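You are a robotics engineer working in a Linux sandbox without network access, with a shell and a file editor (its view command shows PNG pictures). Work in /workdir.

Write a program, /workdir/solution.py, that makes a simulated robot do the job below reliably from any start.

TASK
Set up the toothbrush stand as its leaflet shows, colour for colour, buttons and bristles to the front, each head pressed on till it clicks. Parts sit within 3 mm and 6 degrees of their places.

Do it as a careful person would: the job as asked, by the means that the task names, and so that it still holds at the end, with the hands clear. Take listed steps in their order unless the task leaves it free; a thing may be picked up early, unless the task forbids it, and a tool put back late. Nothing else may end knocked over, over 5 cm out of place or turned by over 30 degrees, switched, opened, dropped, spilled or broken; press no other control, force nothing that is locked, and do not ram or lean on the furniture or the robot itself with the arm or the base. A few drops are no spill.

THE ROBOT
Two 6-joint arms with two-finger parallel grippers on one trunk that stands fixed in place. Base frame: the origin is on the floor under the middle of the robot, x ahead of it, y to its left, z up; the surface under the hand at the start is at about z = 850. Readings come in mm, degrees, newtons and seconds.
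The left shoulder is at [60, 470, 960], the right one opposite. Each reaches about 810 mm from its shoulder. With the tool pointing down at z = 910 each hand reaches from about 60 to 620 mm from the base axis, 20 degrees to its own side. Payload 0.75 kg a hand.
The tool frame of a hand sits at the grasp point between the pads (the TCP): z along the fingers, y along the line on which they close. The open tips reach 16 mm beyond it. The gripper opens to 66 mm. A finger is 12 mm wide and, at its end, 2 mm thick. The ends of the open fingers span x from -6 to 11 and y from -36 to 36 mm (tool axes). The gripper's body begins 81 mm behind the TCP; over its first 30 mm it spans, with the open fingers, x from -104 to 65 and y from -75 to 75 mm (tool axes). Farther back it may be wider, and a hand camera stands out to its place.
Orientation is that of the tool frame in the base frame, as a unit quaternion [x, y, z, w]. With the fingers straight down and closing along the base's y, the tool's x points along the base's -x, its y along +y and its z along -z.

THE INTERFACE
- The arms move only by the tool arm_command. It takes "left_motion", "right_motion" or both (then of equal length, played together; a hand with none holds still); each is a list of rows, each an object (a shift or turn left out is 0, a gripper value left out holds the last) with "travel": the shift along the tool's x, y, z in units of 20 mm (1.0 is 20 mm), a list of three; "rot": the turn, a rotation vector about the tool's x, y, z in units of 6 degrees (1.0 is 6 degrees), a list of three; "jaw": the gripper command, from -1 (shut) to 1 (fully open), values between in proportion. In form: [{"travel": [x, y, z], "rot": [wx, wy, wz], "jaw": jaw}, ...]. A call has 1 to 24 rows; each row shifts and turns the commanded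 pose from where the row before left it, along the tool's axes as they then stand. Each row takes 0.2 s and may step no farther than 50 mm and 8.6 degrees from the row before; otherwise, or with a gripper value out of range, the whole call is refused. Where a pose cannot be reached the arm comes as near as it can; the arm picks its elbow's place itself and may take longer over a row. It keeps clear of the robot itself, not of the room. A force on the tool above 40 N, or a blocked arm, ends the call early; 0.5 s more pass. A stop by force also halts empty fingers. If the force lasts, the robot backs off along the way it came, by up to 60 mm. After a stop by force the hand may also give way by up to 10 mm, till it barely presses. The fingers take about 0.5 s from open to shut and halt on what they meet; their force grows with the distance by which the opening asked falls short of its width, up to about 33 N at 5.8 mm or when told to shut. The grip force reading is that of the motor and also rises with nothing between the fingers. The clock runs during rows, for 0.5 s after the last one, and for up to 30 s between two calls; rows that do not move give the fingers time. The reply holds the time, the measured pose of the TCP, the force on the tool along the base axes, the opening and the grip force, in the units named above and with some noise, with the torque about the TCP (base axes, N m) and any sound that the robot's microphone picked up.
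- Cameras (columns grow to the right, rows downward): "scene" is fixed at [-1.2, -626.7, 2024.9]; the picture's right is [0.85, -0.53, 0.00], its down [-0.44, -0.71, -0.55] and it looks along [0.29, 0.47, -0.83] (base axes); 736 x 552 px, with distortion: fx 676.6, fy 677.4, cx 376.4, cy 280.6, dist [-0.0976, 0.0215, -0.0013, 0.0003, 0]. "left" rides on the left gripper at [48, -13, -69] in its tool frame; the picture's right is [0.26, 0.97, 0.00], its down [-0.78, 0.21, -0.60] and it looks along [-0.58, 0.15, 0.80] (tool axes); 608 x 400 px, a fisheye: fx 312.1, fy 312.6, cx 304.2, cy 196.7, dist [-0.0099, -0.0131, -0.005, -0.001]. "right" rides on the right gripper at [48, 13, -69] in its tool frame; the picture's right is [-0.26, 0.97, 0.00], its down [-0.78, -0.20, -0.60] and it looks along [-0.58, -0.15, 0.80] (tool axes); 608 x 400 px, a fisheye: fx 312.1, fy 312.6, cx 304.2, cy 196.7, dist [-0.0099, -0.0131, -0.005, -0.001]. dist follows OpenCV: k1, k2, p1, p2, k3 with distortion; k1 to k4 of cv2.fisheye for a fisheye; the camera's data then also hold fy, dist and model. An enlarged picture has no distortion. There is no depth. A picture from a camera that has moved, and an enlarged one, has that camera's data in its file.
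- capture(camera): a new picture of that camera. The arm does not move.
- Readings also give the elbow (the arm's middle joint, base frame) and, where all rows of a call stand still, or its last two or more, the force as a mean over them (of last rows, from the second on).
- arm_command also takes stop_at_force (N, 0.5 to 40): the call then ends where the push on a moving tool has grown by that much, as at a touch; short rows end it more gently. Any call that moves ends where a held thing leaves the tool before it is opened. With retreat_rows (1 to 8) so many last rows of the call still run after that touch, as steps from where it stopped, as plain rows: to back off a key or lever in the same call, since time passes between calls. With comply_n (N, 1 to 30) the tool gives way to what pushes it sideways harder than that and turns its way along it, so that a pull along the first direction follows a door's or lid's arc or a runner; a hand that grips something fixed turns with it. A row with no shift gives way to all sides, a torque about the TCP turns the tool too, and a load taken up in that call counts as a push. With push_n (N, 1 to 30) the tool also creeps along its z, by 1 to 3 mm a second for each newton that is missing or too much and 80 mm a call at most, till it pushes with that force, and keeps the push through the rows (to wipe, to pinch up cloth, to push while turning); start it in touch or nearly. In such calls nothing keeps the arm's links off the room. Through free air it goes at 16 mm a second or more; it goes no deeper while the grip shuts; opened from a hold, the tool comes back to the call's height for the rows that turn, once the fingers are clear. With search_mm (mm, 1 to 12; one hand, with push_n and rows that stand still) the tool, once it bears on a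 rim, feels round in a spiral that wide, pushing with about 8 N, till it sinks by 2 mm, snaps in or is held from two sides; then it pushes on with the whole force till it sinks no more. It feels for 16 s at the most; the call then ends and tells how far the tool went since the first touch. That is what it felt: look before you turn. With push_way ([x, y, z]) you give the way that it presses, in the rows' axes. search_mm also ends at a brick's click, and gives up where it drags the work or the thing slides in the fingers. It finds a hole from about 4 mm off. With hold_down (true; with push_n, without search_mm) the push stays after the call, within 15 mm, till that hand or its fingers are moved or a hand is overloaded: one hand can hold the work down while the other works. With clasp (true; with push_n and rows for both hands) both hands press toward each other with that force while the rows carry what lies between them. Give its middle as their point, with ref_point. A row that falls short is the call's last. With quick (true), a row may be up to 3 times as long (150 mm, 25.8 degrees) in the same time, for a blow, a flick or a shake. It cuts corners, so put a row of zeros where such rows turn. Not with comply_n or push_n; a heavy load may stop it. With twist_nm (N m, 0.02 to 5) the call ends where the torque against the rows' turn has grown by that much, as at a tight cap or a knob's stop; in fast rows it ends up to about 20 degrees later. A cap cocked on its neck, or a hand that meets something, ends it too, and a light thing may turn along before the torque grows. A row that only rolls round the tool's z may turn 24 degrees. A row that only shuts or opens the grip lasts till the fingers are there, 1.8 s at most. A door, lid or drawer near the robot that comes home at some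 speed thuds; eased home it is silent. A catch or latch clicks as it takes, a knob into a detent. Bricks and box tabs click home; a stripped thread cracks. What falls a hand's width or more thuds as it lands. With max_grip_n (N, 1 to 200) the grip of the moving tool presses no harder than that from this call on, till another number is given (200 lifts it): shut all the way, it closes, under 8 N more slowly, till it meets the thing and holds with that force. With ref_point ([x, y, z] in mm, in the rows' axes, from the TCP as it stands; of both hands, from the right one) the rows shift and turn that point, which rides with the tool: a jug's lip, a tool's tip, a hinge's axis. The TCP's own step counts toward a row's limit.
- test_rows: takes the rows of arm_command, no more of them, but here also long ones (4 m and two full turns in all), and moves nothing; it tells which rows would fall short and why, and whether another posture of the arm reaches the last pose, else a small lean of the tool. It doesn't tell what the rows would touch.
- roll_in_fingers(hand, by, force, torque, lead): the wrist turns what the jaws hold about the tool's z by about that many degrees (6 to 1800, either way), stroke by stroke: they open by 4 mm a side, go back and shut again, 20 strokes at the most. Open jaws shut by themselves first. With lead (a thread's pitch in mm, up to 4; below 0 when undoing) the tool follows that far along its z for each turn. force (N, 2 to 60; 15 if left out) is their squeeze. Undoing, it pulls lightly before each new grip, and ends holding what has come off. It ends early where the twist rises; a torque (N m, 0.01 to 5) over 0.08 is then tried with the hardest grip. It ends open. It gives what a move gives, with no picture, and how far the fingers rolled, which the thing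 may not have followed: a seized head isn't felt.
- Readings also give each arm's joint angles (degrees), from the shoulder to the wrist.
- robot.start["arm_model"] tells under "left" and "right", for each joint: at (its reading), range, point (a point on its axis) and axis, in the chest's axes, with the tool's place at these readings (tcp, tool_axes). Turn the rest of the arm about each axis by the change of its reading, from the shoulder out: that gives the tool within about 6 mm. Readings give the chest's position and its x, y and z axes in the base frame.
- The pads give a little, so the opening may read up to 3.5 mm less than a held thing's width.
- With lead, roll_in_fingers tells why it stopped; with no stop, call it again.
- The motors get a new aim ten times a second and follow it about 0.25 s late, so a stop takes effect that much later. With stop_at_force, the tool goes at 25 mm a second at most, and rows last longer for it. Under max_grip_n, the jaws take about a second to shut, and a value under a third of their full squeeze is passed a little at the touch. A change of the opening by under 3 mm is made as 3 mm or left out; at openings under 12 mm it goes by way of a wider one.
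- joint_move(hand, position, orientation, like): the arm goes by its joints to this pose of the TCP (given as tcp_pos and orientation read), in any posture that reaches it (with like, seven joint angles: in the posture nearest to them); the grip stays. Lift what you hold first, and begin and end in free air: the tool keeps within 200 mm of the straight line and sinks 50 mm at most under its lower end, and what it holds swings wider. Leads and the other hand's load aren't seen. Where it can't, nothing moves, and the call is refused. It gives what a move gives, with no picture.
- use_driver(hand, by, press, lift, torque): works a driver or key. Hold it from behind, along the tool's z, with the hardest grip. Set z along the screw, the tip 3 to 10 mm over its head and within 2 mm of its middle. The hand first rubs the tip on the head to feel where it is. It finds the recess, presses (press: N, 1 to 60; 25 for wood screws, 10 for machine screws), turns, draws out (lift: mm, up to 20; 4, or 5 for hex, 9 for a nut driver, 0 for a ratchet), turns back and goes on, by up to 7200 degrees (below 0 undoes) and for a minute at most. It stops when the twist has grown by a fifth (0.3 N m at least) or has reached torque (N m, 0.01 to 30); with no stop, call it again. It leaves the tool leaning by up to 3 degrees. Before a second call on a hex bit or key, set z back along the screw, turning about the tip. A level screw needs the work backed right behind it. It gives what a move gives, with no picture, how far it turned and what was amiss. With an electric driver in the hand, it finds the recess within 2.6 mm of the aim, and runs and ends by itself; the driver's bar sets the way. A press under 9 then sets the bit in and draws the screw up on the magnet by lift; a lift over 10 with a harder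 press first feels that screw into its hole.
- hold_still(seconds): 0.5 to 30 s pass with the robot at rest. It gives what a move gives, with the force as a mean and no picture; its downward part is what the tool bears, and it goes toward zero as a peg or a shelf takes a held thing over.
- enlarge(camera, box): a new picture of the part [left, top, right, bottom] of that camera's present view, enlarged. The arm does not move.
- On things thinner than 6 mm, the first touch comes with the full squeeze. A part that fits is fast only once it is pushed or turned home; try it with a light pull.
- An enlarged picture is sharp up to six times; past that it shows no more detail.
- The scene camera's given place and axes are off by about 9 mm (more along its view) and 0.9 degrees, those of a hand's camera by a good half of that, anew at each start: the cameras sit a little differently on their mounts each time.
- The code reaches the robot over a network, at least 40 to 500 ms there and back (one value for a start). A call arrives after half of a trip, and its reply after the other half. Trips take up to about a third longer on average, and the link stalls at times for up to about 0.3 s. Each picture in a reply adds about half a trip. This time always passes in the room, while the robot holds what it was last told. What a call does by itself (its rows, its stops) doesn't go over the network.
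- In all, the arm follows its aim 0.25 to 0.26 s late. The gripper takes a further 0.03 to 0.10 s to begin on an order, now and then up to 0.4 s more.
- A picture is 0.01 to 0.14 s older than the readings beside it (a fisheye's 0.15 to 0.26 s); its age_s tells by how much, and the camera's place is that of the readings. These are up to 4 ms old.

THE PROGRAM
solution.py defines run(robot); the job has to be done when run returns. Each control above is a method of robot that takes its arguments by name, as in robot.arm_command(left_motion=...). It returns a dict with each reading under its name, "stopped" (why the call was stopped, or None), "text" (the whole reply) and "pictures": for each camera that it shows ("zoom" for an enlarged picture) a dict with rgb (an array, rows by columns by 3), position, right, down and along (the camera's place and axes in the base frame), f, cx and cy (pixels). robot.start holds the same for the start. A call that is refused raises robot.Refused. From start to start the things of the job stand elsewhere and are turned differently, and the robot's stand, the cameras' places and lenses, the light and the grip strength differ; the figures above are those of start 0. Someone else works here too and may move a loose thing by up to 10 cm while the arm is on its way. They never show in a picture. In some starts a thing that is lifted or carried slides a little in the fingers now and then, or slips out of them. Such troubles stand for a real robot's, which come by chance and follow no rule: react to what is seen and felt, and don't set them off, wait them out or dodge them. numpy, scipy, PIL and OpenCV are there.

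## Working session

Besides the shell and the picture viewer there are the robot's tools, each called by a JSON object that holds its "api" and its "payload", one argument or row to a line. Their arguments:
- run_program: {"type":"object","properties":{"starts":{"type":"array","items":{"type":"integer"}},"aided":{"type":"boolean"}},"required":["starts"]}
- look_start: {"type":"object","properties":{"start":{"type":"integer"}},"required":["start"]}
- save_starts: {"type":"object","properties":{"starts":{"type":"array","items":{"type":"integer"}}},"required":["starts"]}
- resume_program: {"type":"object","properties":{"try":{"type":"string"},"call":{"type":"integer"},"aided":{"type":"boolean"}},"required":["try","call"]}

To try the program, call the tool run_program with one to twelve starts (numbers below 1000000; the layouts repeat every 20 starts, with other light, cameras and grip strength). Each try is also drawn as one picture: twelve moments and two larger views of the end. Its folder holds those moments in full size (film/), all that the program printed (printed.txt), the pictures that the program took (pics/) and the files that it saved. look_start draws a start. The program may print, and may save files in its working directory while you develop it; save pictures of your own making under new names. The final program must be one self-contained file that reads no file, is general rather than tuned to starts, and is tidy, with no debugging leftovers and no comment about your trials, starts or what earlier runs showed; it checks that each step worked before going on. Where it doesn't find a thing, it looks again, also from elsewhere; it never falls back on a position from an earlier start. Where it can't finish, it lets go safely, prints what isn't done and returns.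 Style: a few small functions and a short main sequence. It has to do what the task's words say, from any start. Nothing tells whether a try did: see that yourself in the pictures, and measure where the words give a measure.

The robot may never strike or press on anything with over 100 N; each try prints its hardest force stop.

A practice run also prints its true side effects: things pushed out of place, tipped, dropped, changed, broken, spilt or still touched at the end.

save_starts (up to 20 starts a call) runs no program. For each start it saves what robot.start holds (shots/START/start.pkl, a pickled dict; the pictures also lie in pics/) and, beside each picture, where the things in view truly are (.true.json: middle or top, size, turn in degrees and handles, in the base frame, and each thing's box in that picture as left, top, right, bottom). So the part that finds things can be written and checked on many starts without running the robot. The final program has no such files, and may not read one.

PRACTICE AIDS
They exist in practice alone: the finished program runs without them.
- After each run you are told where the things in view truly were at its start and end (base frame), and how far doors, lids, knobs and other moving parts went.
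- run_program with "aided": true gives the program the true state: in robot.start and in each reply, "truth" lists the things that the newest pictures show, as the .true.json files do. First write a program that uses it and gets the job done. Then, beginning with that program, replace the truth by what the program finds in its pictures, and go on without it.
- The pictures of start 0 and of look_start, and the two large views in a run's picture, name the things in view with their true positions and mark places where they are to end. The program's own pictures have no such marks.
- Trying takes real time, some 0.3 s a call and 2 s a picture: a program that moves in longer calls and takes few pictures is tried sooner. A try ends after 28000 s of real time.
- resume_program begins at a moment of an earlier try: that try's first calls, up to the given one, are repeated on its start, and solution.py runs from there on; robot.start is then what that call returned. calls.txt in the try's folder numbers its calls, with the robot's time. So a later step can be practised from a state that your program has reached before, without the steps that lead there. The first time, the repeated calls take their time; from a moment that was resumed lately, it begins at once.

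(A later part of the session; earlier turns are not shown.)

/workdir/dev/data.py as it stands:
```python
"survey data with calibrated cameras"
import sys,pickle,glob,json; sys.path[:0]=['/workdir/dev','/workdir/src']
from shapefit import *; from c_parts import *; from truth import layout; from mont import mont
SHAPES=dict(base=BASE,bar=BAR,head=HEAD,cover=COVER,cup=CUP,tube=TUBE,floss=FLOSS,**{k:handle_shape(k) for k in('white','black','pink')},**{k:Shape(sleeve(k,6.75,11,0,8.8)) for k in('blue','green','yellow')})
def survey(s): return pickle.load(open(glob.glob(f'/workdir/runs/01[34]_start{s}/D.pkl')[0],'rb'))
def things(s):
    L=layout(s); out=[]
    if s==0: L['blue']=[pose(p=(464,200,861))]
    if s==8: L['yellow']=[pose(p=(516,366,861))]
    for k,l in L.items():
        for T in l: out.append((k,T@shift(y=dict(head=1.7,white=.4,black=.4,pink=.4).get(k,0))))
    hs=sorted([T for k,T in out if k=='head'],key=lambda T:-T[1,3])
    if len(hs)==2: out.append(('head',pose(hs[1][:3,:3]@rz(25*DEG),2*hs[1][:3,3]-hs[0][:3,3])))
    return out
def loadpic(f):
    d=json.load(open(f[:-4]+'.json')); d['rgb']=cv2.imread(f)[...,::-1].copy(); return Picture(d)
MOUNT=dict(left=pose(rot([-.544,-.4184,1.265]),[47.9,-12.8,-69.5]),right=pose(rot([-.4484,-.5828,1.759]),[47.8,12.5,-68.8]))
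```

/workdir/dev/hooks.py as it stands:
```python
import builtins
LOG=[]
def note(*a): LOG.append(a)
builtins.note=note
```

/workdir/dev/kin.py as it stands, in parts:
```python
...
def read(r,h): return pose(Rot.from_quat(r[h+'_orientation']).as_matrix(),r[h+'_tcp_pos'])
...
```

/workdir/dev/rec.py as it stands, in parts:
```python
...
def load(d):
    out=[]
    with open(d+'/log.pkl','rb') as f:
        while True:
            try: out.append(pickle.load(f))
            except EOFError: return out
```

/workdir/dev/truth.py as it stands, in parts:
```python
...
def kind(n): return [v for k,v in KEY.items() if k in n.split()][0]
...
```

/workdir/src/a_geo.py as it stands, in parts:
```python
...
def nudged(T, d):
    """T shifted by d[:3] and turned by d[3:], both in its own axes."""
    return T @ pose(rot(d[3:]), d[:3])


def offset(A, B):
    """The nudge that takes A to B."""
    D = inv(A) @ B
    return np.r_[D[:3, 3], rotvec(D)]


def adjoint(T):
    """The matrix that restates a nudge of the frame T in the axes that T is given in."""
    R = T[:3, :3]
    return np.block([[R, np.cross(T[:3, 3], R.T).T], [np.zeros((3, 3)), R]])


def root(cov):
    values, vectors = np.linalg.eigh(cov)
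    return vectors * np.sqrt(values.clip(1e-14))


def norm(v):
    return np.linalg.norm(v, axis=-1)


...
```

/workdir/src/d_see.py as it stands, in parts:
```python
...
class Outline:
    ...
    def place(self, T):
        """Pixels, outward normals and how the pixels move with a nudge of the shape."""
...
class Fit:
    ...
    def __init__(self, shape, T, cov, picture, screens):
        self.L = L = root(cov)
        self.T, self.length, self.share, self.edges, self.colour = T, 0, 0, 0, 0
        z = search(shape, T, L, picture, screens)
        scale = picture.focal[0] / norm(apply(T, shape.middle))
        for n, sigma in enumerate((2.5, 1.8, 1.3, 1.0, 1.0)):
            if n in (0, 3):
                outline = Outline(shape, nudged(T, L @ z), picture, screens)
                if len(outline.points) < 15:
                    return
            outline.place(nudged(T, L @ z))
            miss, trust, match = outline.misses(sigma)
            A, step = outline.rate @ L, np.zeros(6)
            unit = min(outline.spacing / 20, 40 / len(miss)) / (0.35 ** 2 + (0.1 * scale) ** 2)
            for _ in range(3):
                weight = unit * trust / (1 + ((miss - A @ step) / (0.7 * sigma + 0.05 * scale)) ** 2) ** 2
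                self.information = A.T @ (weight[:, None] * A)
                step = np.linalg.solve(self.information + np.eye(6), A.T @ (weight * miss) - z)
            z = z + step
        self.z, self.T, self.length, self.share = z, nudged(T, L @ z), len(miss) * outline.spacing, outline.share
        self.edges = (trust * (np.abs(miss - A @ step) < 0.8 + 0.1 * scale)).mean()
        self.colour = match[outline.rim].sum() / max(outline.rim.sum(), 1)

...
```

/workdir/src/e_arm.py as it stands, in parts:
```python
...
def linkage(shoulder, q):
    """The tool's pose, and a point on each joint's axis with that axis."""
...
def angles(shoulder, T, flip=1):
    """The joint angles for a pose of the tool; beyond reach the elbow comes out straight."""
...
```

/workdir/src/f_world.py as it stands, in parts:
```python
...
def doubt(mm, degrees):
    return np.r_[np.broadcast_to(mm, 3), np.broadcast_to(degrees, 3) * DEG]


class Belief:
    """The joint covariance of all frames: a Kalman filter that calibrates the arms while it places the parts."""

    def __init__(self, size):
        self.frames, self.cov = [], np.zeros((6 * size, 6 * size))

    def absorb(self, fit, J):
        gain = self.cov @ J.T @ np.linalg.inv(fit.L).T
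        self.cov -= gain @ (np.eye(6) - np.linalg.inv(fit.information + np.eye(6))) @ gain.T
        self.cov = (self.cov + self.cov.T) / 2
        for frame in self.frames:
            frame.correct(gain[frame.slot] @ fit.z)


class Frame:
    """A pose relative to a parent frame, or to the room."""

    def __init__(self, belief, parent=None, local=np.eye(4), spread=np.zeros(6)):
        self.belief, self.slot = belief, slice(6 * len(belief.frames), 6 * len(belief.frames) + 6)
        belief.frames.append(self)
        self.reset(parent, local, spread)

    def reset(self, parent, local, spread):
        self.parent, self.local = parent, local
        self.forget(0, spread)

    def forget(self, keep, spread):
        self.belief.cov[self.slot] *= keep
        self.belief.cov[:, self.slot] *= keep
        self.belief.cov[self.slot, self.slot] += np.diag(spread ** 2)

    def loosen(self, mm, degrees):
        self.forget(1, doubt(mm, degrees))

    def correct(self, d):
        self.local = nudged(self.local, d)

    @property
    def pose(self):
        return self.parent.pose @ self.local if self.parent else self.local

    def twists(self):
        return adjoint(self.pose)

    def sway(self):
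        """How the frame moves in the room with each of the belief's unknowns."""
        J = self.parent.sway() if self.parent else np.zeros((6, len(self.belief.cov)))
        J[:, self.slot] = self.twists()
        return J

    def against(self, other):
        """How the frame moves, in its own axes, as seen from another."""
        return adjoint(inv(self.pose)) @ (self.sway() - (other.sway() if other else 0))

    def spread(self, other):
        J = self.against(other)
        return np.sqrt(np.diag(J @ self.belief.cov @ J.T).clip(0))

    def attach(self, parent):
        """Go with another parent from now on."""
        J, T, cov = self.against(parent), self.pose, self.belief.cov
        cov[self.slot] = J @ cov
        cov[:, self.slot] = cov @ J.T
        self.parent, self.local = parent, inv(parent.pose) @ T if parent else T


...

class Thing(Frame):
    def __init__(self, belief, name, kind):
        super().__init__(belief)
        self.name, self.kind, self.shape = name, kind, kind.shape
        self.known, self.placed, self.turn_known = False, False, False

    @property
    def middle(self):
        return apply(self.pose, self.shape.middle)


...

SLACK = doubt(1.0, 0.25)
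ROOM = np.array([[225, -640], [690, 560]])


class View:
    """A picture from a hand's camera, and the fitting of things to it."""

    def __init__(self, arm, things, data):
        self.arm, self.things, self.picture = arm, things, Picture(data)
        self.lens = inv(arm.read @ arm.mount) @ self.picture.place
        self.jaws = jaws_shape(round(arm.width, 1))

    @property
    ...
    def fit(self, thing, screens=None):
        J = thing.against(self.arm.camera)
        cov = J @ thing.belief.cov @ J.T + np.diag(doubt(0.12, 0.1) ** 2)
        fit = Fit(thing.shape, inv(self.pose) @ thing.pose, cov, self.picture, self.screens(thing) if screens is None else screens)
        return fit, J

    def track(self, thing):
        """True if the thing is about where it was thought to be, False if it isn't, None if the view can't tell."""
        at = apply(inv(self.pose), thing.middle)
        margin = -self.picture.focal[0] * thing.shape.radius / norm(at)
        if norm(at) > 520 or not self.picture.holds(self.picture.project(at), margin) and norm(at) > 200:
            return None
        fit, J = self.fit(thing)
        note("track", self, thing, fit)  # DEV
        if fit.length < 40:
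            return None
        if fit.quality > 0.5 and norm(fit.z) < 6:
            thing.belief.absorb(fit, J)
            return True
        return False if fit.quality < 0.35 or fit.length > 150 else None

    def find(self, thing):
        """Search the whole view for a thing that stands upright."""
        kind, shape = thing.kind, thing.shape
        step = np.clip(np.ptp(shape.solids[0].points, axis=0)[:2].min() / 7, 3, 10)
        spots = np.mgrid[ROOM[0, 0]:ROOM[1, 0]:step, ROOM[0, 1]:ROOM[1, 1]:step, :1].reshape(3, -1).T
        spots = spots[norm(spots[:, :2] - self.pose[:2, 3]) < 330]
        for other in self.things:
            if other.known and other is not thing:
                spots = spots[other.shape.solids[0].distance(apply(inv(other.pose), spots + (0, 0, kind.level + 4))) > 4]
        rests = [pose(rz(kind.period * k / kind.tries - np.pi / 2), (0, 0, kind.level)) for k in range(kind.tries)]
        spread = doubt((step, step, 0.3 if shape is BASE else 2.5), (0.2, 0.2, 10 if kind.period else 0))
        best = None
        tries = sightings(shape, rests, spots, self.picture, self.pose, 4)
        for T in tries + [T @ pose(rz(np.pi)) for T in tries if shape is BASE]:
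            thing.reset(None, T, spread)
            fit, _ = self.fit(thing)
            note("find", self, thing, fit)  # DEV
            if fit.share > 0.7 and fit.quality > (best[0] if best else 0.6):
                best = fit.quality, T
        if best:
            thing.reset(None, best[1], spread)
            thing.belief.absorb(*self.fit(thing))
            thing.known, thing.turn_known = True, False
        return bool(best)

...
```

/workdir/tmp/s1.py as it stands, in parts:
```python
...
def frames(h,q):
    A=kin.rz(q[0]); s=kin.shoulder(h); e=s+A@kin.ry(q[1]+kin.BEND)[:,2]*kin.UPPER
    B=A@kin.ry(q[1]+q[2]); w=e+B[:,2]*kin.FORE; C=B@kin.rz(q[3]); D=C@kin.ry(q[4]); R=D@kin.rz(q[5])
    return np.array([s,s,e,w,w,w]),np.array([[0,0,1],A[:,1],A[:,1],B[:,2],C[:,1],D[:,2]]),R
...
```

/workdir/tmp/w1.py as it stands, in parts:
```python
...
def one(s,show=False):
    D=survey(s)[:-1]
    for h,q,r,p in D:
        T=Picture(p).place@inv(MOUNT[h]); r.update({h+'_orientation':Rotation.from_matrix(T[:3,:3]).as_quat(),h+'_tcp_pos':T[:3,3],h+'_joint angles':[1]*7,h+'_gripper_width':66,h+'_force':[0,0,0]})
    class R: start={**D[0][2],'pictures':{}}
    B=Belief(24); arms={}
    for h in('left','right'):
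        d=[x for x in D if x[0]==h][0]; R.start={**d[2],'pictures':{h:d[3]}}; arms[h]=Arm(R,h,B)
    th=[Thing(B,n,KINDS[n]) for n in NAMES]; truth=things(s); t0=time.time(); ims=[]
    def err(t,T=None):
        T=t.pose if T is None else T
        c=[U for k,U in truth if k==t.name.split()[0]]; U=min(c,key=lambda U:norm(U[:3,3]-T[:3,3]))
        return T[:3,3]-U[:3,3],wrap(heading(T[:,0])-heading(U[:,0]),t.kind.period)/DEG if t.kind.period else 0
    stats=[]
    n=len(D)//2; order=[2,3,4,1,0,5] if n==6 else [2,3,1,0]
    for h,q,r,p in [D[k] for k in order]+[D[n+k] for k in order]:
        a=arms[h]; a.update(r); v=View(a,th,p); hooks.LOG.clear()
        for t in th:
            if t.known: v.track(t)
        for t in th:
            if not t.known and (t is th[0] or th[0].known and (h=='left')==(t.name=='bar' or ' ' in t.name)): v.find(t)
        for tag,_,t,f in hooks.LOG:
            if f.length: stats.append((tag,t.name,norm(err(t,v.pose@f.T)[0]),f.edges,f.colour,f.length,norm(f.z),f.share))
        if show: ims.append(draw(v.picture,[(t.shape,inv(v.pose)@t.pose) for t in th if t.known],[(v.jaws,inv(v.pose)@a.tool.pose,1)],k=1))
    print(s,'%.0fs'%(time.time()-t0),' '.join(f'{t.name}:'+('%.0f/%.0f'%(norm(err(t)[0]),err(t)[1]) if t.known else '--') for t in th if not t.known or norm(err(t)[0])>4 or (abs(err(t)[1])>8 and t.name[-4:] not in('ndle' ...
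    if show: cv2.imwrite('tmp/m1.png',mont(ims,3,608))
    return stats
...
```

View /workdir/tmp/m1.png

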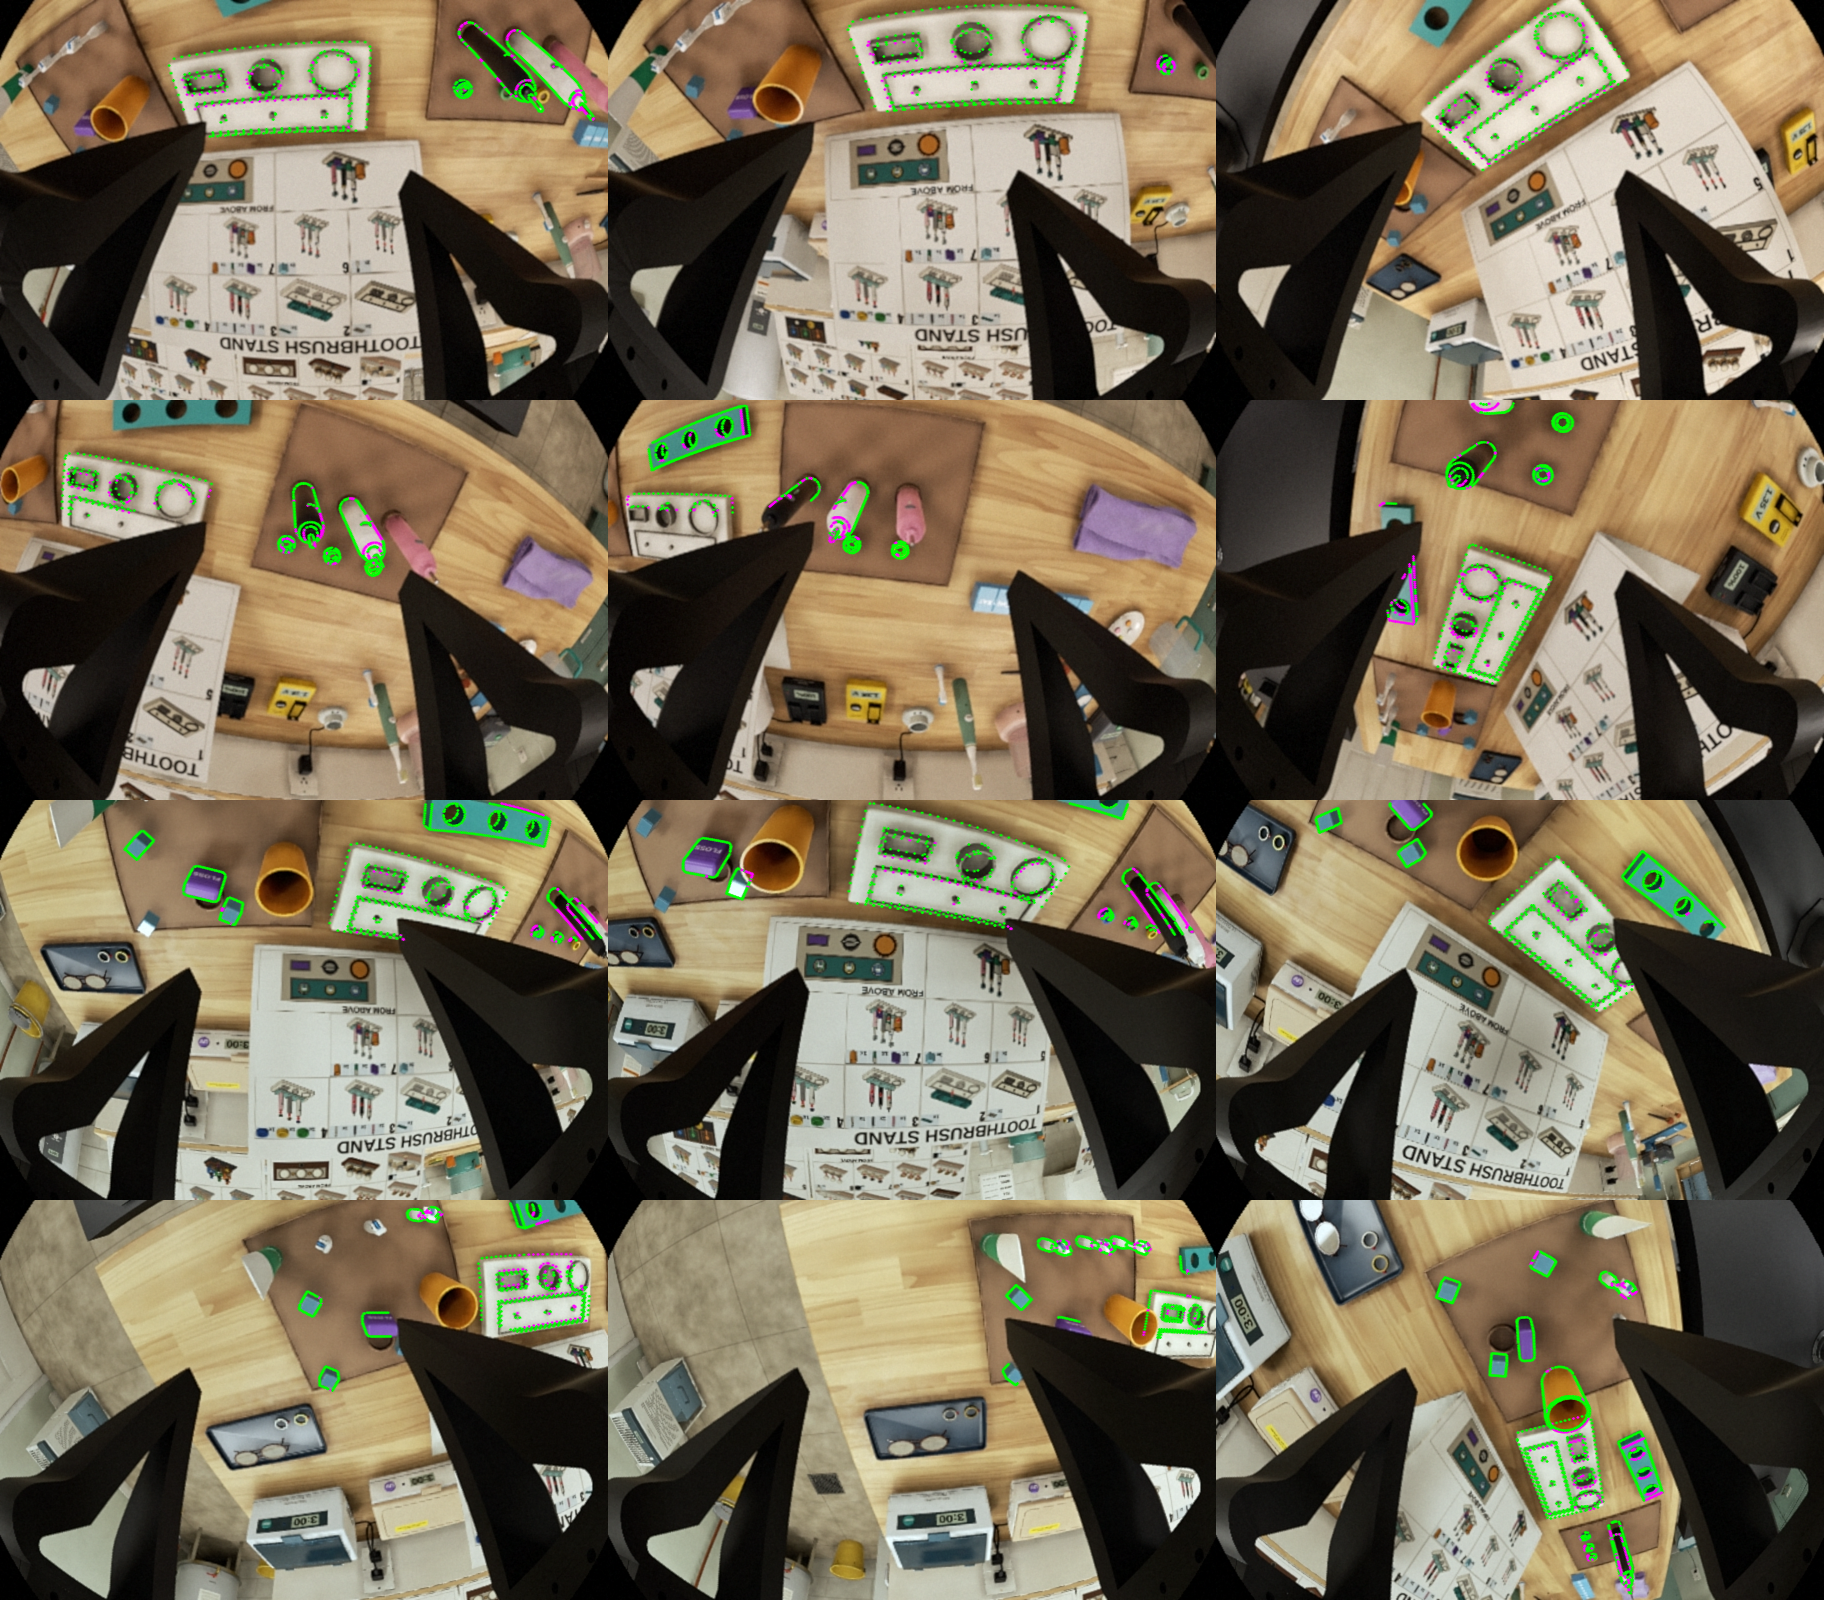

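```bash
cd /workdir && export OMP_NUM_THREADS=1 OPENBLAS_NUM_THREADS=1; sed -i 's/norm(err(t)\[0\])>4 /norm(err(t)[0])>14 /' tmp/w1.py; (python3 tmp/w1.py 0 1 2 3 4 5 6 7 8 9 > tmp/o0.txt & python3 tmp/w1.py 10 11 12 13 14 15 16 17 18 19 > tmp/o1.txt; wait); cat tmp/o0.txt tmp/o1.txt
cat > tmp/w2.py <<'E'
import pickle,numpy as np
S=pickle.load(open('tmp/stats0.pkl','rb'))+pickle.load(open('tmp/stats10.pkl','rb'))
for n in sorted({x[1] for x in S}):
    o=n.ljust(13)
    for tag,good in(('find',1),('find',0),('track',1)):
        A=np.array([x[2:] for x in S if x[1]==n and x[0]==tag and (x[2]<16)==good and x[7]>.7]).reshape(-1,6)
        pc=(10,50) if good else (90,100)
        o+=f' | {tag}{good} n={len(A):3d}'+(' e %.2f %.2f c %.2f %.2f'%(*np.percentile(A[:,1],pc),*np.percentile(A[:,2],pc)) if len(A) else ' '*24)
    print(o)
E
python3 tmp/w2.py
```

```text
0 9s base:39/4 bar:-- cup:22/0 tube:-- floss:20/4 white handle:-- black handle:-- pink handle:-- blue ring:-- yellow ring:-- green ring:-- head:14/5 head:18/23 head:22/5 cover:16/4
1 8s base:22/-3 bar:-- cup:-- tube:-- floss:17/-1 white handle:-- black handle:-- pink handle:-- blue ring:-- yellow ring:-- green ring:-- head:16/-11 head:15/7 cover:18/-5 cover:17/-6 cover:25/-7
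2 9s base:33/1 bar:29/0 cup:36/0 tube:-- floss:38/-1 white handle:-- black handle:35/27 pink handle:-- blue ring:34/0 yellow ring:-- green ring:35/0 head:35/18 head:34/-16 head:-- cover:36/1 cover:39/8 cover:42/3
3 9s black handle:--
4 10s cup:-- pink handle:--
5 12s tube:35/-5 floss:41/3 black handle:-- pink handle:18/3 blue ring:39/0 yellow ring:20/0 green ring:39/0 head:14/-20 cover:19/-1 cover:--
6 10s base:27/-2 bar:19/-2 cup:23/0 tube:-- floss:23/-4 white handle:20/-28 black handle:-- pink handle:-- blue ring:24/0 yellow ring:21/0 green ring:23/0 head:25/-19 head:28/4 head:21/3 cover:22/-1 cover:26/-1 cover:29/3
7 10s base:15/1 bar:-- white handle:-- black handle:-- pink handle:-- blue ring:-- yellow ring:-- green ring:--
8 12s tube:11/10 pink handle:-- cover:8/-11
9 14s cup:16/0 tube:18/1 floss:16/3 white handle:-- pink handle:-- head:14/15 head:-- head:-- cover:17/-0 cover:19/3 cover:17/1
10 12s 
11 12s tube:-- pink handle:--
12 15s base:-- bar:-- cup:-- tube:-- floss:-- white handle:-- black handle:-- pink handle:-- blue ring:-- yellow ring:-- green ring:-- head:-- head:-- head:-- cover:-- cover:-- cover:--
13 8s base:33/3 bar:26/2 cup:42/0 tube:44/-6 floss:41/2 white handle:-- black handle:24/36 pink handle:-- blue ring:32/0 yellow ring:31/0 green ring:31/0 head:35/9 head:38/-5 head:40/40 cover:41/-2 cover:46/1 cover:42/1
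14 10s base:15/1 cup:19/0 tube:21/-1 floss:22/3 black handle:14/40 head:16/11 head:17/14 head:17/-3 cover:20/0 cover:21/1 cover:19/1
15 14s base:47/6 bar:30/6 cup:-- tube:-- floss:62/-3 white handle:-- black handle:-- pink handle:-- blue ring:-- yellow ring:48/0 green ring:50/0 head:35/14 head:-- head:-- cover:59/1 cover:60/-42 cover:21/23
16 16s head:25/-16 cover:2/-15
17 17s tube:-- floss:13/-10 blue ring:16/0 green ring:16/0 cover:15/1
18 14s base:26/-5 bar:-- cup:18/0 tube:24/-6 floss:20/-5 white handle:-- black handle:-- pink handle:-- blue ring:-- yellow ring:-- green ring:-- head:15/0 head:14/-2 cover:21/-6 cover:20/-9 cover:18/-6
19 13s base:20/3 cup:32/0 tube:47/3 floss:26/2 black handle:16/26 blue ring:17/0 head:22/-4 head:20/8 head:25/5 cover:46/4 cover:37/3 cover:44/1
bar           | find1 n= 37 e 0.59 0.72 c 0.81 0.89 | find0 n= 32 e 0.72 0.81 c 0.92 0.94 | track1 n= 19 e 0.67 0.76 c 0.74 0.93
base          | find1 n= 37 e 0.25 0.46 c 0.71 0.91 | find0 n=188 e 0.51 0.85 c 0.89 0.96 | track1 n= 24 e 0.71 0.78 c 0.86 0.91
black handle  | find1 n= 10 e 0.68 0.75 c 0.60 0.67 | find0 n= 18 e 0.80 0.83 c 0.73 0.87 | track1 n= 10 e 0.58 0.63 c 0.60 0.66
blue ring     | find1 n=  8 e 0.77 0.89 c 0.83 0.94 | find0 n=  6 e 0.93 0.99 c 0.99 0.99 | track1 n= 16 e 0.44 0.65 c 0.30 0.93
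cover         | find1 n= 56 e 0.44 0.87 c 0.46 0.69 | find0 n= 67 e 0.99 1.00 c 0.76 0.82 | track1 n= 38 e 0.50 0.93 c 0.52 0.69
cup           | find1 n= 10 e 0.76 0.85 c 0.52 0.62 | find0 n= 12 e 0.95 0.99 c 0.86 0.88 | track1 n=  6 e 0.70 0.88 c 0.58 0.69
floss         | find1 n=  9 e 0.77 0.99 c 0.53 0.91 | find0 n= 19 e 1.00 1.00 c 0.88 0.93 | track1 n= 14 e 0.48 0.96 c 0.65 0.82
green ring    | find1 n=  8 e 0.83 0.90 c 0.81 0.94 | find0 n=  7 e 0.98 0.99 c 0.99 0.99 | track1 n= 11 e 0.41 0.82 c 0.26 0.96
head          | find1 n= 71 e 0.47 0.62 c 0.73 0.85 | find0 n=376 e 0.51 0.95 c 0.93 0.99 | track1 n= 31 e 0.54 0.78 c 0.83 0.87
pink handle   | find1 n=  5 e 0.74 0.79 c 0.77 0.86 | find0 n=  5 e 0.80 0.88 c 0.85 0.86 | track1 n=  7 e 0.51 0.72 c 0.81 0.85
tube          | find1 n= 15 e 0.51 0.63 c 0.62 0.75 | find0 n= 19 e 0.90 0.96 c 0.83 0.84 | track1 n= 10 e 0.55 0.63 c 0.57 0.73
white handle  | find1 n= 10 e 0.62 0.69 c 0.77 0.91 | find0 n= 55 e 0.44 0.79 c 0.94 0.97 | track1 n= 11 e 0.25 0.65 c 0.59 0.90
yellow ring   | find1 n=  8 e 0.83 0.89 c 0.79 0.89 | find0 n=  6 e 0.97 0.98 c 0.96 0.99 | track1 n= 13 e 0.76 0.90 c 0.58 0.90
```

```bash
cd /workdir && export OMP_NUM_THREADS=1 OPENBLAS_NUM_THREADS=1; python3 - <<'E'
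s=open('tmp/w1.py').read()
s=s.replace("        if show: ims","        if show: print(h,'base',err(th[0])[0],th[0].spread(None)[:2],'dq',a.chain.errors/DEG,'m',offset(a.mount,a.camera.local)/doubt(1,1),[(t.name[:5],'%.2f'%f.quality,'%.1f'%norm(f.z)) for tag,_,t,f in hooks.LOG if f.length and t is th[0]][:8])\n        if show: ims")
open('tmp/w1.py','w').write(s)
E
python3 tmp/w1.py 13 | cut -c1-330; python3 tmp/w1.py 12 | cut -c1-330 | head -3;  python3 tmp/w1.py 2 | cut -c1-330
```

```text
left base [26. 48.  0.] [10. 10.] dq [0. 0. 0. 0. 0. 0.] m [0. 0. 0. 0. 0. 0.] [('base', '0.12', '1.8'), ('base', '0.16', '3.8'), ('base', '0.14', '2.0'), ('base', '0.13', '3.2'), ('base', '0.13', '2.1'), ('base', '0.17', '3.1'), ('base', '0.16', '1.5'), ('base', '0.18', '3.9')]
left base [ 46. -62.   0.] [10. 10.] dq [0. 0. 0. 0. 0. 0.] m [0. 0. 0. 0. 0. 0.] [('base', '0.26', '5.3'), ('base', '0.41', '5.3'), ('base', '0.16', '2.9'), ('base', '0.11', '4.5'), ('base', '0.31', '5.0'), ('base', '0.16', '1.7'), ('base', '0.15', '2.5'), ('base', '0.19', '3.5')]
left base [13.23 26.78 -0.04] [5.76 2.93] dq [ 1.46 -0.46 -0.22  0.46  0.51 -1.4 ] m [ 1.21  2.4  -3.43 -0.03 -0.01 -0.06] [('base', '0.31', '1.1'), ('base', '0.22', '1.5'), ('base', '0.82', '2.6'), ('base', '0.14', '3.5'), ('base', '0.79', '1.7'), ('base', '0.20', '4.7'), ('base', '0.34', '1.6'), ('base', '0.18', '4.6')]
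left base [12.84 28.29 -0.05] [2.87 2.02] dq [ 1.48 -0.56 -0.25  0.07  0.57 -0.71] m [ 6.01  1.77 -2.93  0.05 -0.03 -0.16] [('base', '0.73', '2.4')]
left base [20.76 27.36  0.01] [1.94 1.93] dq [ 1.22 -0.14 -0.35 -0.58 -0.66 -3.02] m [ 8.81  1.64 -5.95  0.24  0.66  0.26] []
left base [22.66 27.02 -0.01] [1.82 1.88] dq [ 2.21 -0.19 -0.32 -0.85 -0.41 -2.32] m [ 3.48  1.17 -4.31  0.07  0.42  0.17] []
right base [21.92 26.2   0.03] [1.05 0.96] dq [-1.43  0.52  0.09  0.55 -1.73 -3.47] m [ 2.41  3.36  5.22  0.22  0.01 -0.11] [('base', '0.78', '2.9')]
right base [21.16 25.57  0.01] [0.9  0.84] dq [-1.14  0.72  0.09 -0.1  -1.26 -3.64] m [4.82 5.45 4.82 0.36 0.18 0.05] [('base', '0.81', '2.9')]
right base [21.17 25.34  0.02] [0.89 0.82] dq [-0.44  0.87  0.15 -0.49 -1.31 -2.95] m [1.14 8.27 6.45 0.49 0.26 0.12] [('base', '0.67', '2.8')]
right base [20.96 25.66  0.06] [0.86 0.8 ] dq [-0.89  1.22  0.08 -0.42 -1.7  -3.48] m [3.9  7.77 2.14 0.39 0.42 0.2 ] [('base', '0.88', '4.3')]
right base [20.96 25.66  0.06] [0.86 0.8 ] dq [-0.89  1.22  0.08 -0.42 -1.7  -3.48] m [3.9  7.77 2.14 0.39 0.42 0.2 ] []
right base [20.96 25.66  0.06] [0.86 0.8 ] dq [-0.89  1.22  0.08 -0.42 -1.7  -3.48] m [3.9  7.77 2.14 0.39 0.42 0.2 ] [('base', '0.26', '4.1')]
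13 9s base:33/3 bar:26/2 cup:42/0 tube:44/-6 floss:41/2 white handle:-- black handle:24/36 pink handle:-- blue ring:32/0 yellow ring:31/0 green ring:31/0 head:35/9 head:38/-5 head:40/40 cover:41/-2 cover:46/1 cover:42/1
left base [ 35. -46.   0.] [10. 10.] dq [0. 0. 0. 0. 0. 0.] m [0. 0. 0. 0. 0. 0.] [('base', '0.14', '4.6'), ('base', '0.10', '2.6'), ('base', '0.11', '2.3'), ('base', '0.20', '3.3'), ('base', '0.19', '4.2'), ('base', '0.17', '2.2'), ('base', '0.16', '4.3'), ('base', '0.54', '4.7')]
left base [ 125. -186.    0.] [10. 10.] dq [0. 0. 0. 0. 0. 0.] m [0. 0. 0. 0. 0. 0.] [('base', '0.29', '4.0'), ('base', '0.19', '2.4'), ('base', '0.29', '4.7'), ('base', '0.29', '4.5'), ('base', '0.22', '3.1'), ('base', '0.15', '1.0'), ('base', '0.25', '4.7'), ('base', '0.28', '4.6')]
left base [ -75. -156.    0.] [10. 10.] dq [0. 0. 0. 0. 0. 0.] m [0. 0. 0. 0. 0. 0.] [('base', '0.26', '1.9'), ('base', '0.28', '4.5'), ('base', '0.13', '6.4'), ('base', '0.18', '5.8'), ('base', '0.19', '1.6'), ('base', '0.27', '3.5'), ('base', '0.16', '7.0'), ('base', '0.14', '6.0')]
left base [24.75 30.85 -0.02] [6.08 8.  ] dq [ 1.66 -0.26 -0.19 -0.11 -1.91 -1.79] m [ 1.45  3.14 -1.09 -0.09 -0.03 -0.09] [('base', '0.19', '3.1'), ('base', '0.22', '2.0'), ('base', '0.38', '2.6'), ('base', '0.13', '1.2'), ('base', '0.17', '2.7'), ('base', '0.14', '3.3'), ('base', '0.81', '3.2'), ('base', '0.26', '3.3')]
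left base [23.54 26.67 -0.03] [4.   2.28] dq [ 1.8  -0.3  -0.08  0.69 -1.78  2.28] m [ 0.01  3.14 -0.5  -0.04 -0.72 -0.49] [('base', '0.72', '2.9')]
left base [19.3  29.57 -0.05] [2.71 1.81] dq [ 1.28 -0.52  0.11  0.78 -1.14  2.7 ] m [ 2.87  0.83 -1.48 -0.27 -0.26 -0.2 ] [('base', '0.84', '3.7')]
left base [21.64 26.43 -0.06] [2.41 1.74] dq [ 1.48 -0.43  0.18  0.35 -1.46  2.32] m [ 0.96  1.66 -0.44 -0.29 -0.15 -0.15] []
right base [23.2  25.04 -0.  ] [1.5  1.25] dq [-0.5   0.67  0.22  1.01 -2.62 -5.09] m [-1.38  6.89  6.21  0.32  0.05 -0.05] [('base', '0.72', '3.5')]
right base [22.8  24.72  0.06] [1.31 1.  ] dq [-0.88  0.94  0.17  2.48 -1.64 -5.1 ] m [-5.85 13.07  6.23 -0.2  -0.36 -0.3 ] []
right base [21.9  25.02  0.1 ] [1.21 0.92] dq [-1.39  1.28  0.03  2.72 -2.17 -5.73] m [-1.64 12.98  2.8  -0.06 -0.22 -0.19] []
right base [21.9  25.02  0.1 ] [1.21 0.92] dq [-1.39  1.28  0.03  2.72 -2.17 -5.73] m [-1.64 12.98  2.8  -0.06 -0.22 -0.19] []
2 10s base:33/1 bar:29/0 cup:36/0 tube:-- floss:38/-1 white handle:-- black handle:35/27 pink handle:-- blue ring:34/0 yellow ring:-- green ring:35/0 head:35/18 head:34/-16 head:-- cover:36/1 cover:39/8 cover:42/3
```

```bash
cd /workdir && python3 - <<'E'
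s=open('src/f_world.py').read()
a=s.index('class Frame:'); b=s.index('class Thing(Frame)')
s=s[:a]+'''class Frame:
    """A pose relative to a parent frame, or to the room. Its error is a twist in the parent's axes."""

    def __init__(self, belief, parent=None, local=np.eye(4), spread=np.zeros(6)):
        self.belief, self.slot = belief, slice(6 * len(belief.frames), 6 * len(belief.frames) + 6)
        belief.frames.append(self)
        self.reset(parent, local, spread)

    def reset(self, parent, local, spread):
        self.parent, self.local = parent, local
        self.forget(0, spread)

    def forget(self, keep, spread, about=np.eye(4)):
        """Keep a share of what is known of the frame and add new doubt, given about a place in its own axes."""
        self.belief.cov[self.slot] *= keep
        self.belief.cov[:, self.slot] *= keep
        L = adjoint(self.local @ about) * spread
        self.belief.cov[self.slot, self.slot] += L @ L.T

    def correct(self, d):
        self.local = nudged(self.local, adjoint(inv(self.local)) @ d)

    @property
    def pose(self):
        return self.parent.pose @ self.local if self.parent else self.local

    def twists(self):
        return adjoint(self.parent.pose) if self.parent else np.eye(6)

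    def sway(self):
        """How the frame moves in the room with each of the belief's unknowns."""
        J = self.parent.sway() if self.parent else np.zeros((6, len(self.belief.cov)))
        J[:, self.slot] = self.twists()
        return J

    def against(self, other):
        """How the frame moves, in its own axes, as seen from another."""
        return adjoint(inv(self.pose)) @ (self.sway() - (other.sway() if other else 0))

    def spread(self, other):
        J = self.against(other)
        return np.sqrt(np.diag(J @ self.belief.cov @ J.T).clip(0))

    def attach(self, parent):
        """Go with another parent from now on."""
        local = inv(parent.pose) @ self.pose if parent else self.pose
        J, cov = adjoint(local) @ self.against(parent), self.belief.cov
        cov[self.slot] = J @ cov
        cov[:, self.slot] = cov @ J.T
        self.parent, self.local = parent, local


class Chain(Frame):
    """An arm's links, whose joints stand off their readings by unknown angles."""

    def __init__(self, belief, motors):
        super().__init__(belief, spread=np.array([1.2, 0.4, 0.4, 3.0, 1.8, 3.5]) * DEG)
        self.motors, self.errors = motors, np.zeros(6)

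    def correct(self, d):
        self.errors = self.errors + d

    @property
    def pose(self):
        return self.motors.place(self.motors.q + self.errors)

    def twists(self):
        _, points, axes = linkage(self.motors.shoulder, self.motors.q + self.errors)
        return np.c_[np.cross(points, axes), axes].T


'''+s[b:]
open('src/f_world.py','w').write(s)
E
export OMP_NUM_THREADS=1 OPENBLAS_NUM_THREADS=1; python3 tmp/w1.py 13 | cut -c1-130;  python3 tmp/w1.py 2 | cut -c1-130
```

```text
left base [26. 48.  0.] [10. 10.] dq [0. 0. 0. 0. 0. 0.] m [0. 0. 0. 0. 0. 0.] [('base', '0.12', '1.8'), ('base', '0.16', '3.8'), 
left base [ 46. -62.   0.] [10. 10.] dq [0. 0. 0. 0. 0. 0.] m [0. 0. 0. 0. 0. 0.] [('base', '0.26', '5.3'), ('base', '0.41', '5.3'
left base [13.16 26.76 -0.03] [6.12 2.71] dq [ 1.44 -0.46 -0.23  0.47  0.51 -1.42] m [ 1.19  2.4  -3.44 -0.03 -0.01 -0.06] [('base
left base [13.87 28.93 -0.05] [3.03 1.99] dq [ 1.68 -0.66 -0.21  0.06  0.55 -0.54] m [ 6.14  0.98 -1.9   0.01 -0.11 -0.2 ] [('base
left base [22.71 27.66  0.01] [2.02 1.88] dq [ 1.65 -0.17 -0.32 -0.72 -0.68 -2.68] m [ 8.22  1.   -5.23  0.14  0.58  0.23] []
left base [25.37 28.15 -0.01] [1.83 1.81] dq [ 2.58 -0.25 -0.3  -0.96 -0.44 -2.29] m [ 3.66  0.41 -3.52 -0.    0.4   0.17] []
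right base [22.83 26.33  0.07] [1.05 0.96] dq [-1.32  0.53  0.1   0.29 -1.77 -3.33] m [ 2.81  3.08  5.1   0.23  0.03 -0.09] [('bas
right base [21.53 25.81  0.04] [0.95 0.87] dq [-1.07  0.73  0.09 -0.26 -1.19 -3.5 ] m [5.71 5.64 4.83 0.35 0.22 0.01] [('base', '0
right base [21.62 25.66  0.07] [0.93 0.85] dq [-0.47  0.92  0.02 -0.52 -1.09 -3.02] m [2.28 7.92 6.78 0.37 0.28 0.12] [('base', '0
right base [21.2  26.11  0.14] [0.89 0.82] dq [-0.95  1.31 -0.02 -0.45 -1.49 -3.51] m [5.62 8.   2.07 0.3  0.48 0.17] [('base', '0
right base [20.83 25.65  0.19] [0.89 0.8 ] dq [-0.99  1.23  0.1  -0.52 -1.31 -3.73] m [6.63 8.11 1.76 0.28 0.6  0.23] []
right base [20.83 25.65  0.19] [0.89 0.8 ] dq [-0.99  1.23  0.1  -0.52 -1.31 -3.73] m [6.63 8.11 1.76 0.28 0.6  0.23] [('base', '0
13 9s base:33/3 bar:26/2 cup:42/0 tube:38/0 floss:43/3 white handle:-- black handle:25/40 pink handle:25/-1 blue ring:32/0 yellow 
left base [24.75 30.85 -0.02] [6.82 7.04] dq [ 1.66 -0.26 -0.19 -0.11 -1.91 -1.79] m [ 1.45  3.14 -1.09 -0.09 -0.03 -0.09] [('base
left base [24.34 30.19 -0.07] [4.43 2.15] dq [ 2.02 -0.29 -0.09  0.87 -1.77  2.42] m [-0.25  3.48 -0.57 -0.   -0.78 -0.53] [('base
left base [23.78 33.15 -0.13] [2.74 1.77] dq [ 1.69 -0.53  0.18  0.87 -1.31  2.58] m [ 2.87  1.57 -0.6  -0.22 -0.3  -0.22] [('base
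left base [26.23 30.54 -0.11] [2.47 1.72] dq [ 2.08 -0.43  0.22  0.33 -1.57  2.35] m [ 0.78  2.64  0.44 -0.28 -0.19 -0.13] []
right base [24.32 29.52 -0.09] [1.58 1.29] dq [ 0.69  0.57  0.18 -0.19 -3.03 -4.08] m [-0.    4.01  5.77  0.1   0.   -0.08] [('bas
right base [24.24 30.49 -0.01] [1.37 1.15] dq [ 0.23  0.69  0.12  1.58 -1.53 -4.07] m [-3.59 11.    8.75 -0.79 -0.6  -0.46] []
right base [22.68 30.6   0.04] [1.3  1.08] dq [-0.97  1.08 -0.02  2.62 -2.38 -5.1 ] m [ 2.6  10.49  4.35 -0.25 -0.53 -0.53] []
right base [22.62 30.84  0.04] [1.27 1.07] dq [-1.11  1.08 -0.02  2.79 -2.35 -5.12] m [ 3.12 10.58  4.62 -0.25 -0.54 -0.54] []
2 11s base:38/1 bar:33/0 cup:-- tube:42/14 floss:42/1 white handle:-- black handle:39/26 pink handle:-- blue ring:38/0 yellow ring
```

```bash
cd /workdir && python3 - <<'E'
s=open('src/d_see.py').read()
s=s.replace("        self.L = L = root(cov)\n","        L = root(cov)\n")
s=s.replace('''                self.information = A.T @ (weight[:, None] * A)
                step = np.linalg.solve(self.information + np.eye(6), A.T @ (weight * miss) - z)
''','''                step = np.linalg.solve(A.T @ (weight[:, None] * A) + np.eye(6), A.T @ (weight * miss) - z)
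''')
s=s.replace('''        self.z, self.T, self.length, self.share = z, nudged(T, L @ z), len(miss) * outline.spacing, outline.share
''','''        self.information = outline.rate.T @ (weight[:, None] * outline.rate)
        self.pull = outline.rate.T @ (weight * (miss + A @ (z - step)))
        self.surprise, self.T, self.length, self.share = norm(z), nudged(T, L @ z), len(miss) * outline.spacing, outline.share
''')
open('src/d_see.py','w').write(s)
s=open('src/f_world.py').read()
a=s.index('    def absorb'); b=s.index('class Frame:')
s=s[:a]+'''    def absorb(self, fit, J):
        """Take in a fit of a pose that depends on the unknowns as J tells."""
        link = self.cov @ J.T
        gain = link @ np.linalg.inv(np.eye(6) + fit.information @ (J @ link + FIT_ERROR))
        self.cov -= gain @ fit.information @ link.T
        self.cov = (self.cov + self.cov.T) / 2
        for frame in self.frames:
            frame.correct(gain[frame.slot] @ fit.pull)


'''+s[b:]
s=s.replace("class Belief:","SLACK = doubt(1.0, 0.25)\nFIT_ERROR = np.diag(doubt(0.12, 0.1) ** 2)\nROOM = np.array([[225, -640], [690, 560]])\n\n\nclass Belief:")
s=s.replace("SLACK = doubt(1.0, 0.25)\nROOM = np.array([[225, -640], [690, 560]])\n\n\nclass View","class View")
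s=s.replace("+ np.diag(doubt(0.12, 0.1) ** 2)\n        fit","+ FIT_ERROR\n        fit").replace("norm(fit.z)","fit.surprise")
s=s.replace('''            thing.belief.absorb(*self.fit(thing))
''','''            fit, J = self.fit(thing)
            thing.forget(1, doubt((300, 300, 0), (0, 0, 90 * bool(kind.period))))
            thing.belief.absorb(fit, J)
''')
open('src/f_world.py','w').write(s)
s=open('tmp/w1.py').read().replace("norm(f.z)","f.surprise"); open('tmp/w1.py','w').write(s)
E
export OMP_NUM_THREADS=1 OPENBLAS_NUM_THREADS=1; python3 tmp/w1.py 13 | cut -c1-130;  python3 tmp/w1.py 2 | cut -c1-130
```

```text
left base [26. 48.  0.] [10. 10.] dq [0. 0. 0. 0. 0. 0.] m [0. 0. 0. 0. 0. 0.] [('base', '0.12', '1.8'), ('base', '0.16', '3.8'), 
left base [ 46. -62.   0.] [10. 10.] dq [0. 0. 0. 0. 0. 0.] m [0. 0. 0. 0. 0. 0.] [('base', '0.26', '5.3'), ('base', '0.41', '5.3'
left base [-4.06 10.92 -0.03] [11.96 15.25] dq [ 0.01 -0.39 -0.2  -0.18  0.31 -0.15] m [-0.16  2.76 -2.77 -0.01  0.    0.  ] [('ba
left base [-0.85  6.17 -0.06] [ 6.62 13.12] dq [ 0.03 -0.38 -0.06 -0.48 -0.31  0.48] m [ 1.93  3.24 -0.14  0.02 -0.04 -0.05] [('ba
left base [-4.57  1.38  0.06] [ 6.07 11.58] dq [-0.46 -0.24 -0.1  -1.91 -0.59 -2.1 ] m [ 3.28  0.5  -2.35 -0.11  0.51  0.28] []
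left base [-1.   -0.04  0.02] [ 5.5  10.45] dq [-0.03 -0.06 -0.13 -2.05 -0.81 -2.  ] m [ 0.49  1.21 -2.15 -0.21  0.57  0.37] []
right base [-3.47 -2.14 -0.  ] [2.7  4.14] dq [ 0.38 -0.01 -0.01 -0.56  2.59  1.06] m [ 1.11  1.82 -1.39  0.1  -0.13 -0.09] [('bas
right base [-1.21 -1.11 -0.09] [2.33 3.6 ] dq [-0.68  0.13  0.08 -0.13  2.47 -0.62] m [ 2.84  2.08 -3.91 -0.02  0.07 -0.01] [('bas
right base [ 1.32  0.44 -0.07] [2.1  2.97] dq [-0.35  0.42  0.05 -0.6   2.34 -0.5 ] m [ 1.24  4.63 -2.55  0.1   0.32  0.21] [('bas
right base [-0.06  0.11 -0.07] [1.87 2.49] dq [-0.55  0.75 -0.2  -0.66  2.39 -0.71] m [ 2.45  3.58 -6.14 -0.16  0.58  0.32] [('bas
right base [ 2.43  2.43 -0.18] [1.76 2.04] dq [-0.56  0.88 -0.11 -0.79  1.81 -0.83] m [ 2.62  4.82 -5.77  0.08  0.51  0.26] []
right base [-1.43 -1.74 -0.16] [1.7  1.77] dq [-0.18  0.65 -0.28 -0.74  2.31 -0.14] m [-1.29  3.01 -5.12 -0.05  0.28  0.15] [('bas
13 10s white handle:-- black handle:--
left base [ 3.68 14.03 -0.02] [11.95 12.32] dq [ 0.   -0.36 -0.22 -0.89 -1.44  0.01] m [-0.12  2.   -1.95 -0.11 -0.02 -0.01] [('ba
left base [ 4.89 12.93 -0.13] [ 9.26 10.35] dq [ 0.02 -0.36 -0.09  0.52 -1.67  2.4 ] m [-2.39  2.39 -0.84  0.04 -0.78 -0.49] [('ba
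left base [10.88 16.29 -0.27] [ 8.29 10.2 ] dq [ 0.01 -0.39  0.25  0.54 -1.68  2.86] m [ 1.86  2.02 -0.97 -0.2  -0.24 -0.15] [('ba
left base [10.46 10.92 -0.22] [ 7.9  10.04] dq [-0.06 -0.36  0.31  0.09 -1.96  2.66] m [ 0.86  2.49  0.58 -0.24 -0.21 -0.13] []
right base [ 5.35  6.19 -0.19] [3.53 3.91] dq [-0.64  0.05  0.03  1.88  0.16 -2.39] m [-1.02 -0.32  0.25  0.01  0.07  0.02] [('bas
right base [ 6.56  5.82 -0.12] [2.99 3.25] dq [-1.01 -0.03  0.01  1.89  1.24 -3.21] m [ 0.9   4.85  3.49 -0.48  0.04 -0.06] []
right base [ 4.5   2.89 -0.13] [2.79 2.7 ] dq [-1.27  0.02 -0.02  2.04  1.24 -3.47] m [ 2.82  3.21  0.77 -0.37 -0.01 -0.14] []
right base [ 3.3   0.78 -0.13] [2.68 2.44] dq [-1.14 -0.16  0.04  1.73  1.48 -3.54] m [ 2.27  2.41  0.89 -0.3   0.06 -0.08] []
2 11s cup:-- white handle:-- black handle:-- pink handle:-- blue ring:15/0 yellow ring:-- green ring:16/0
```

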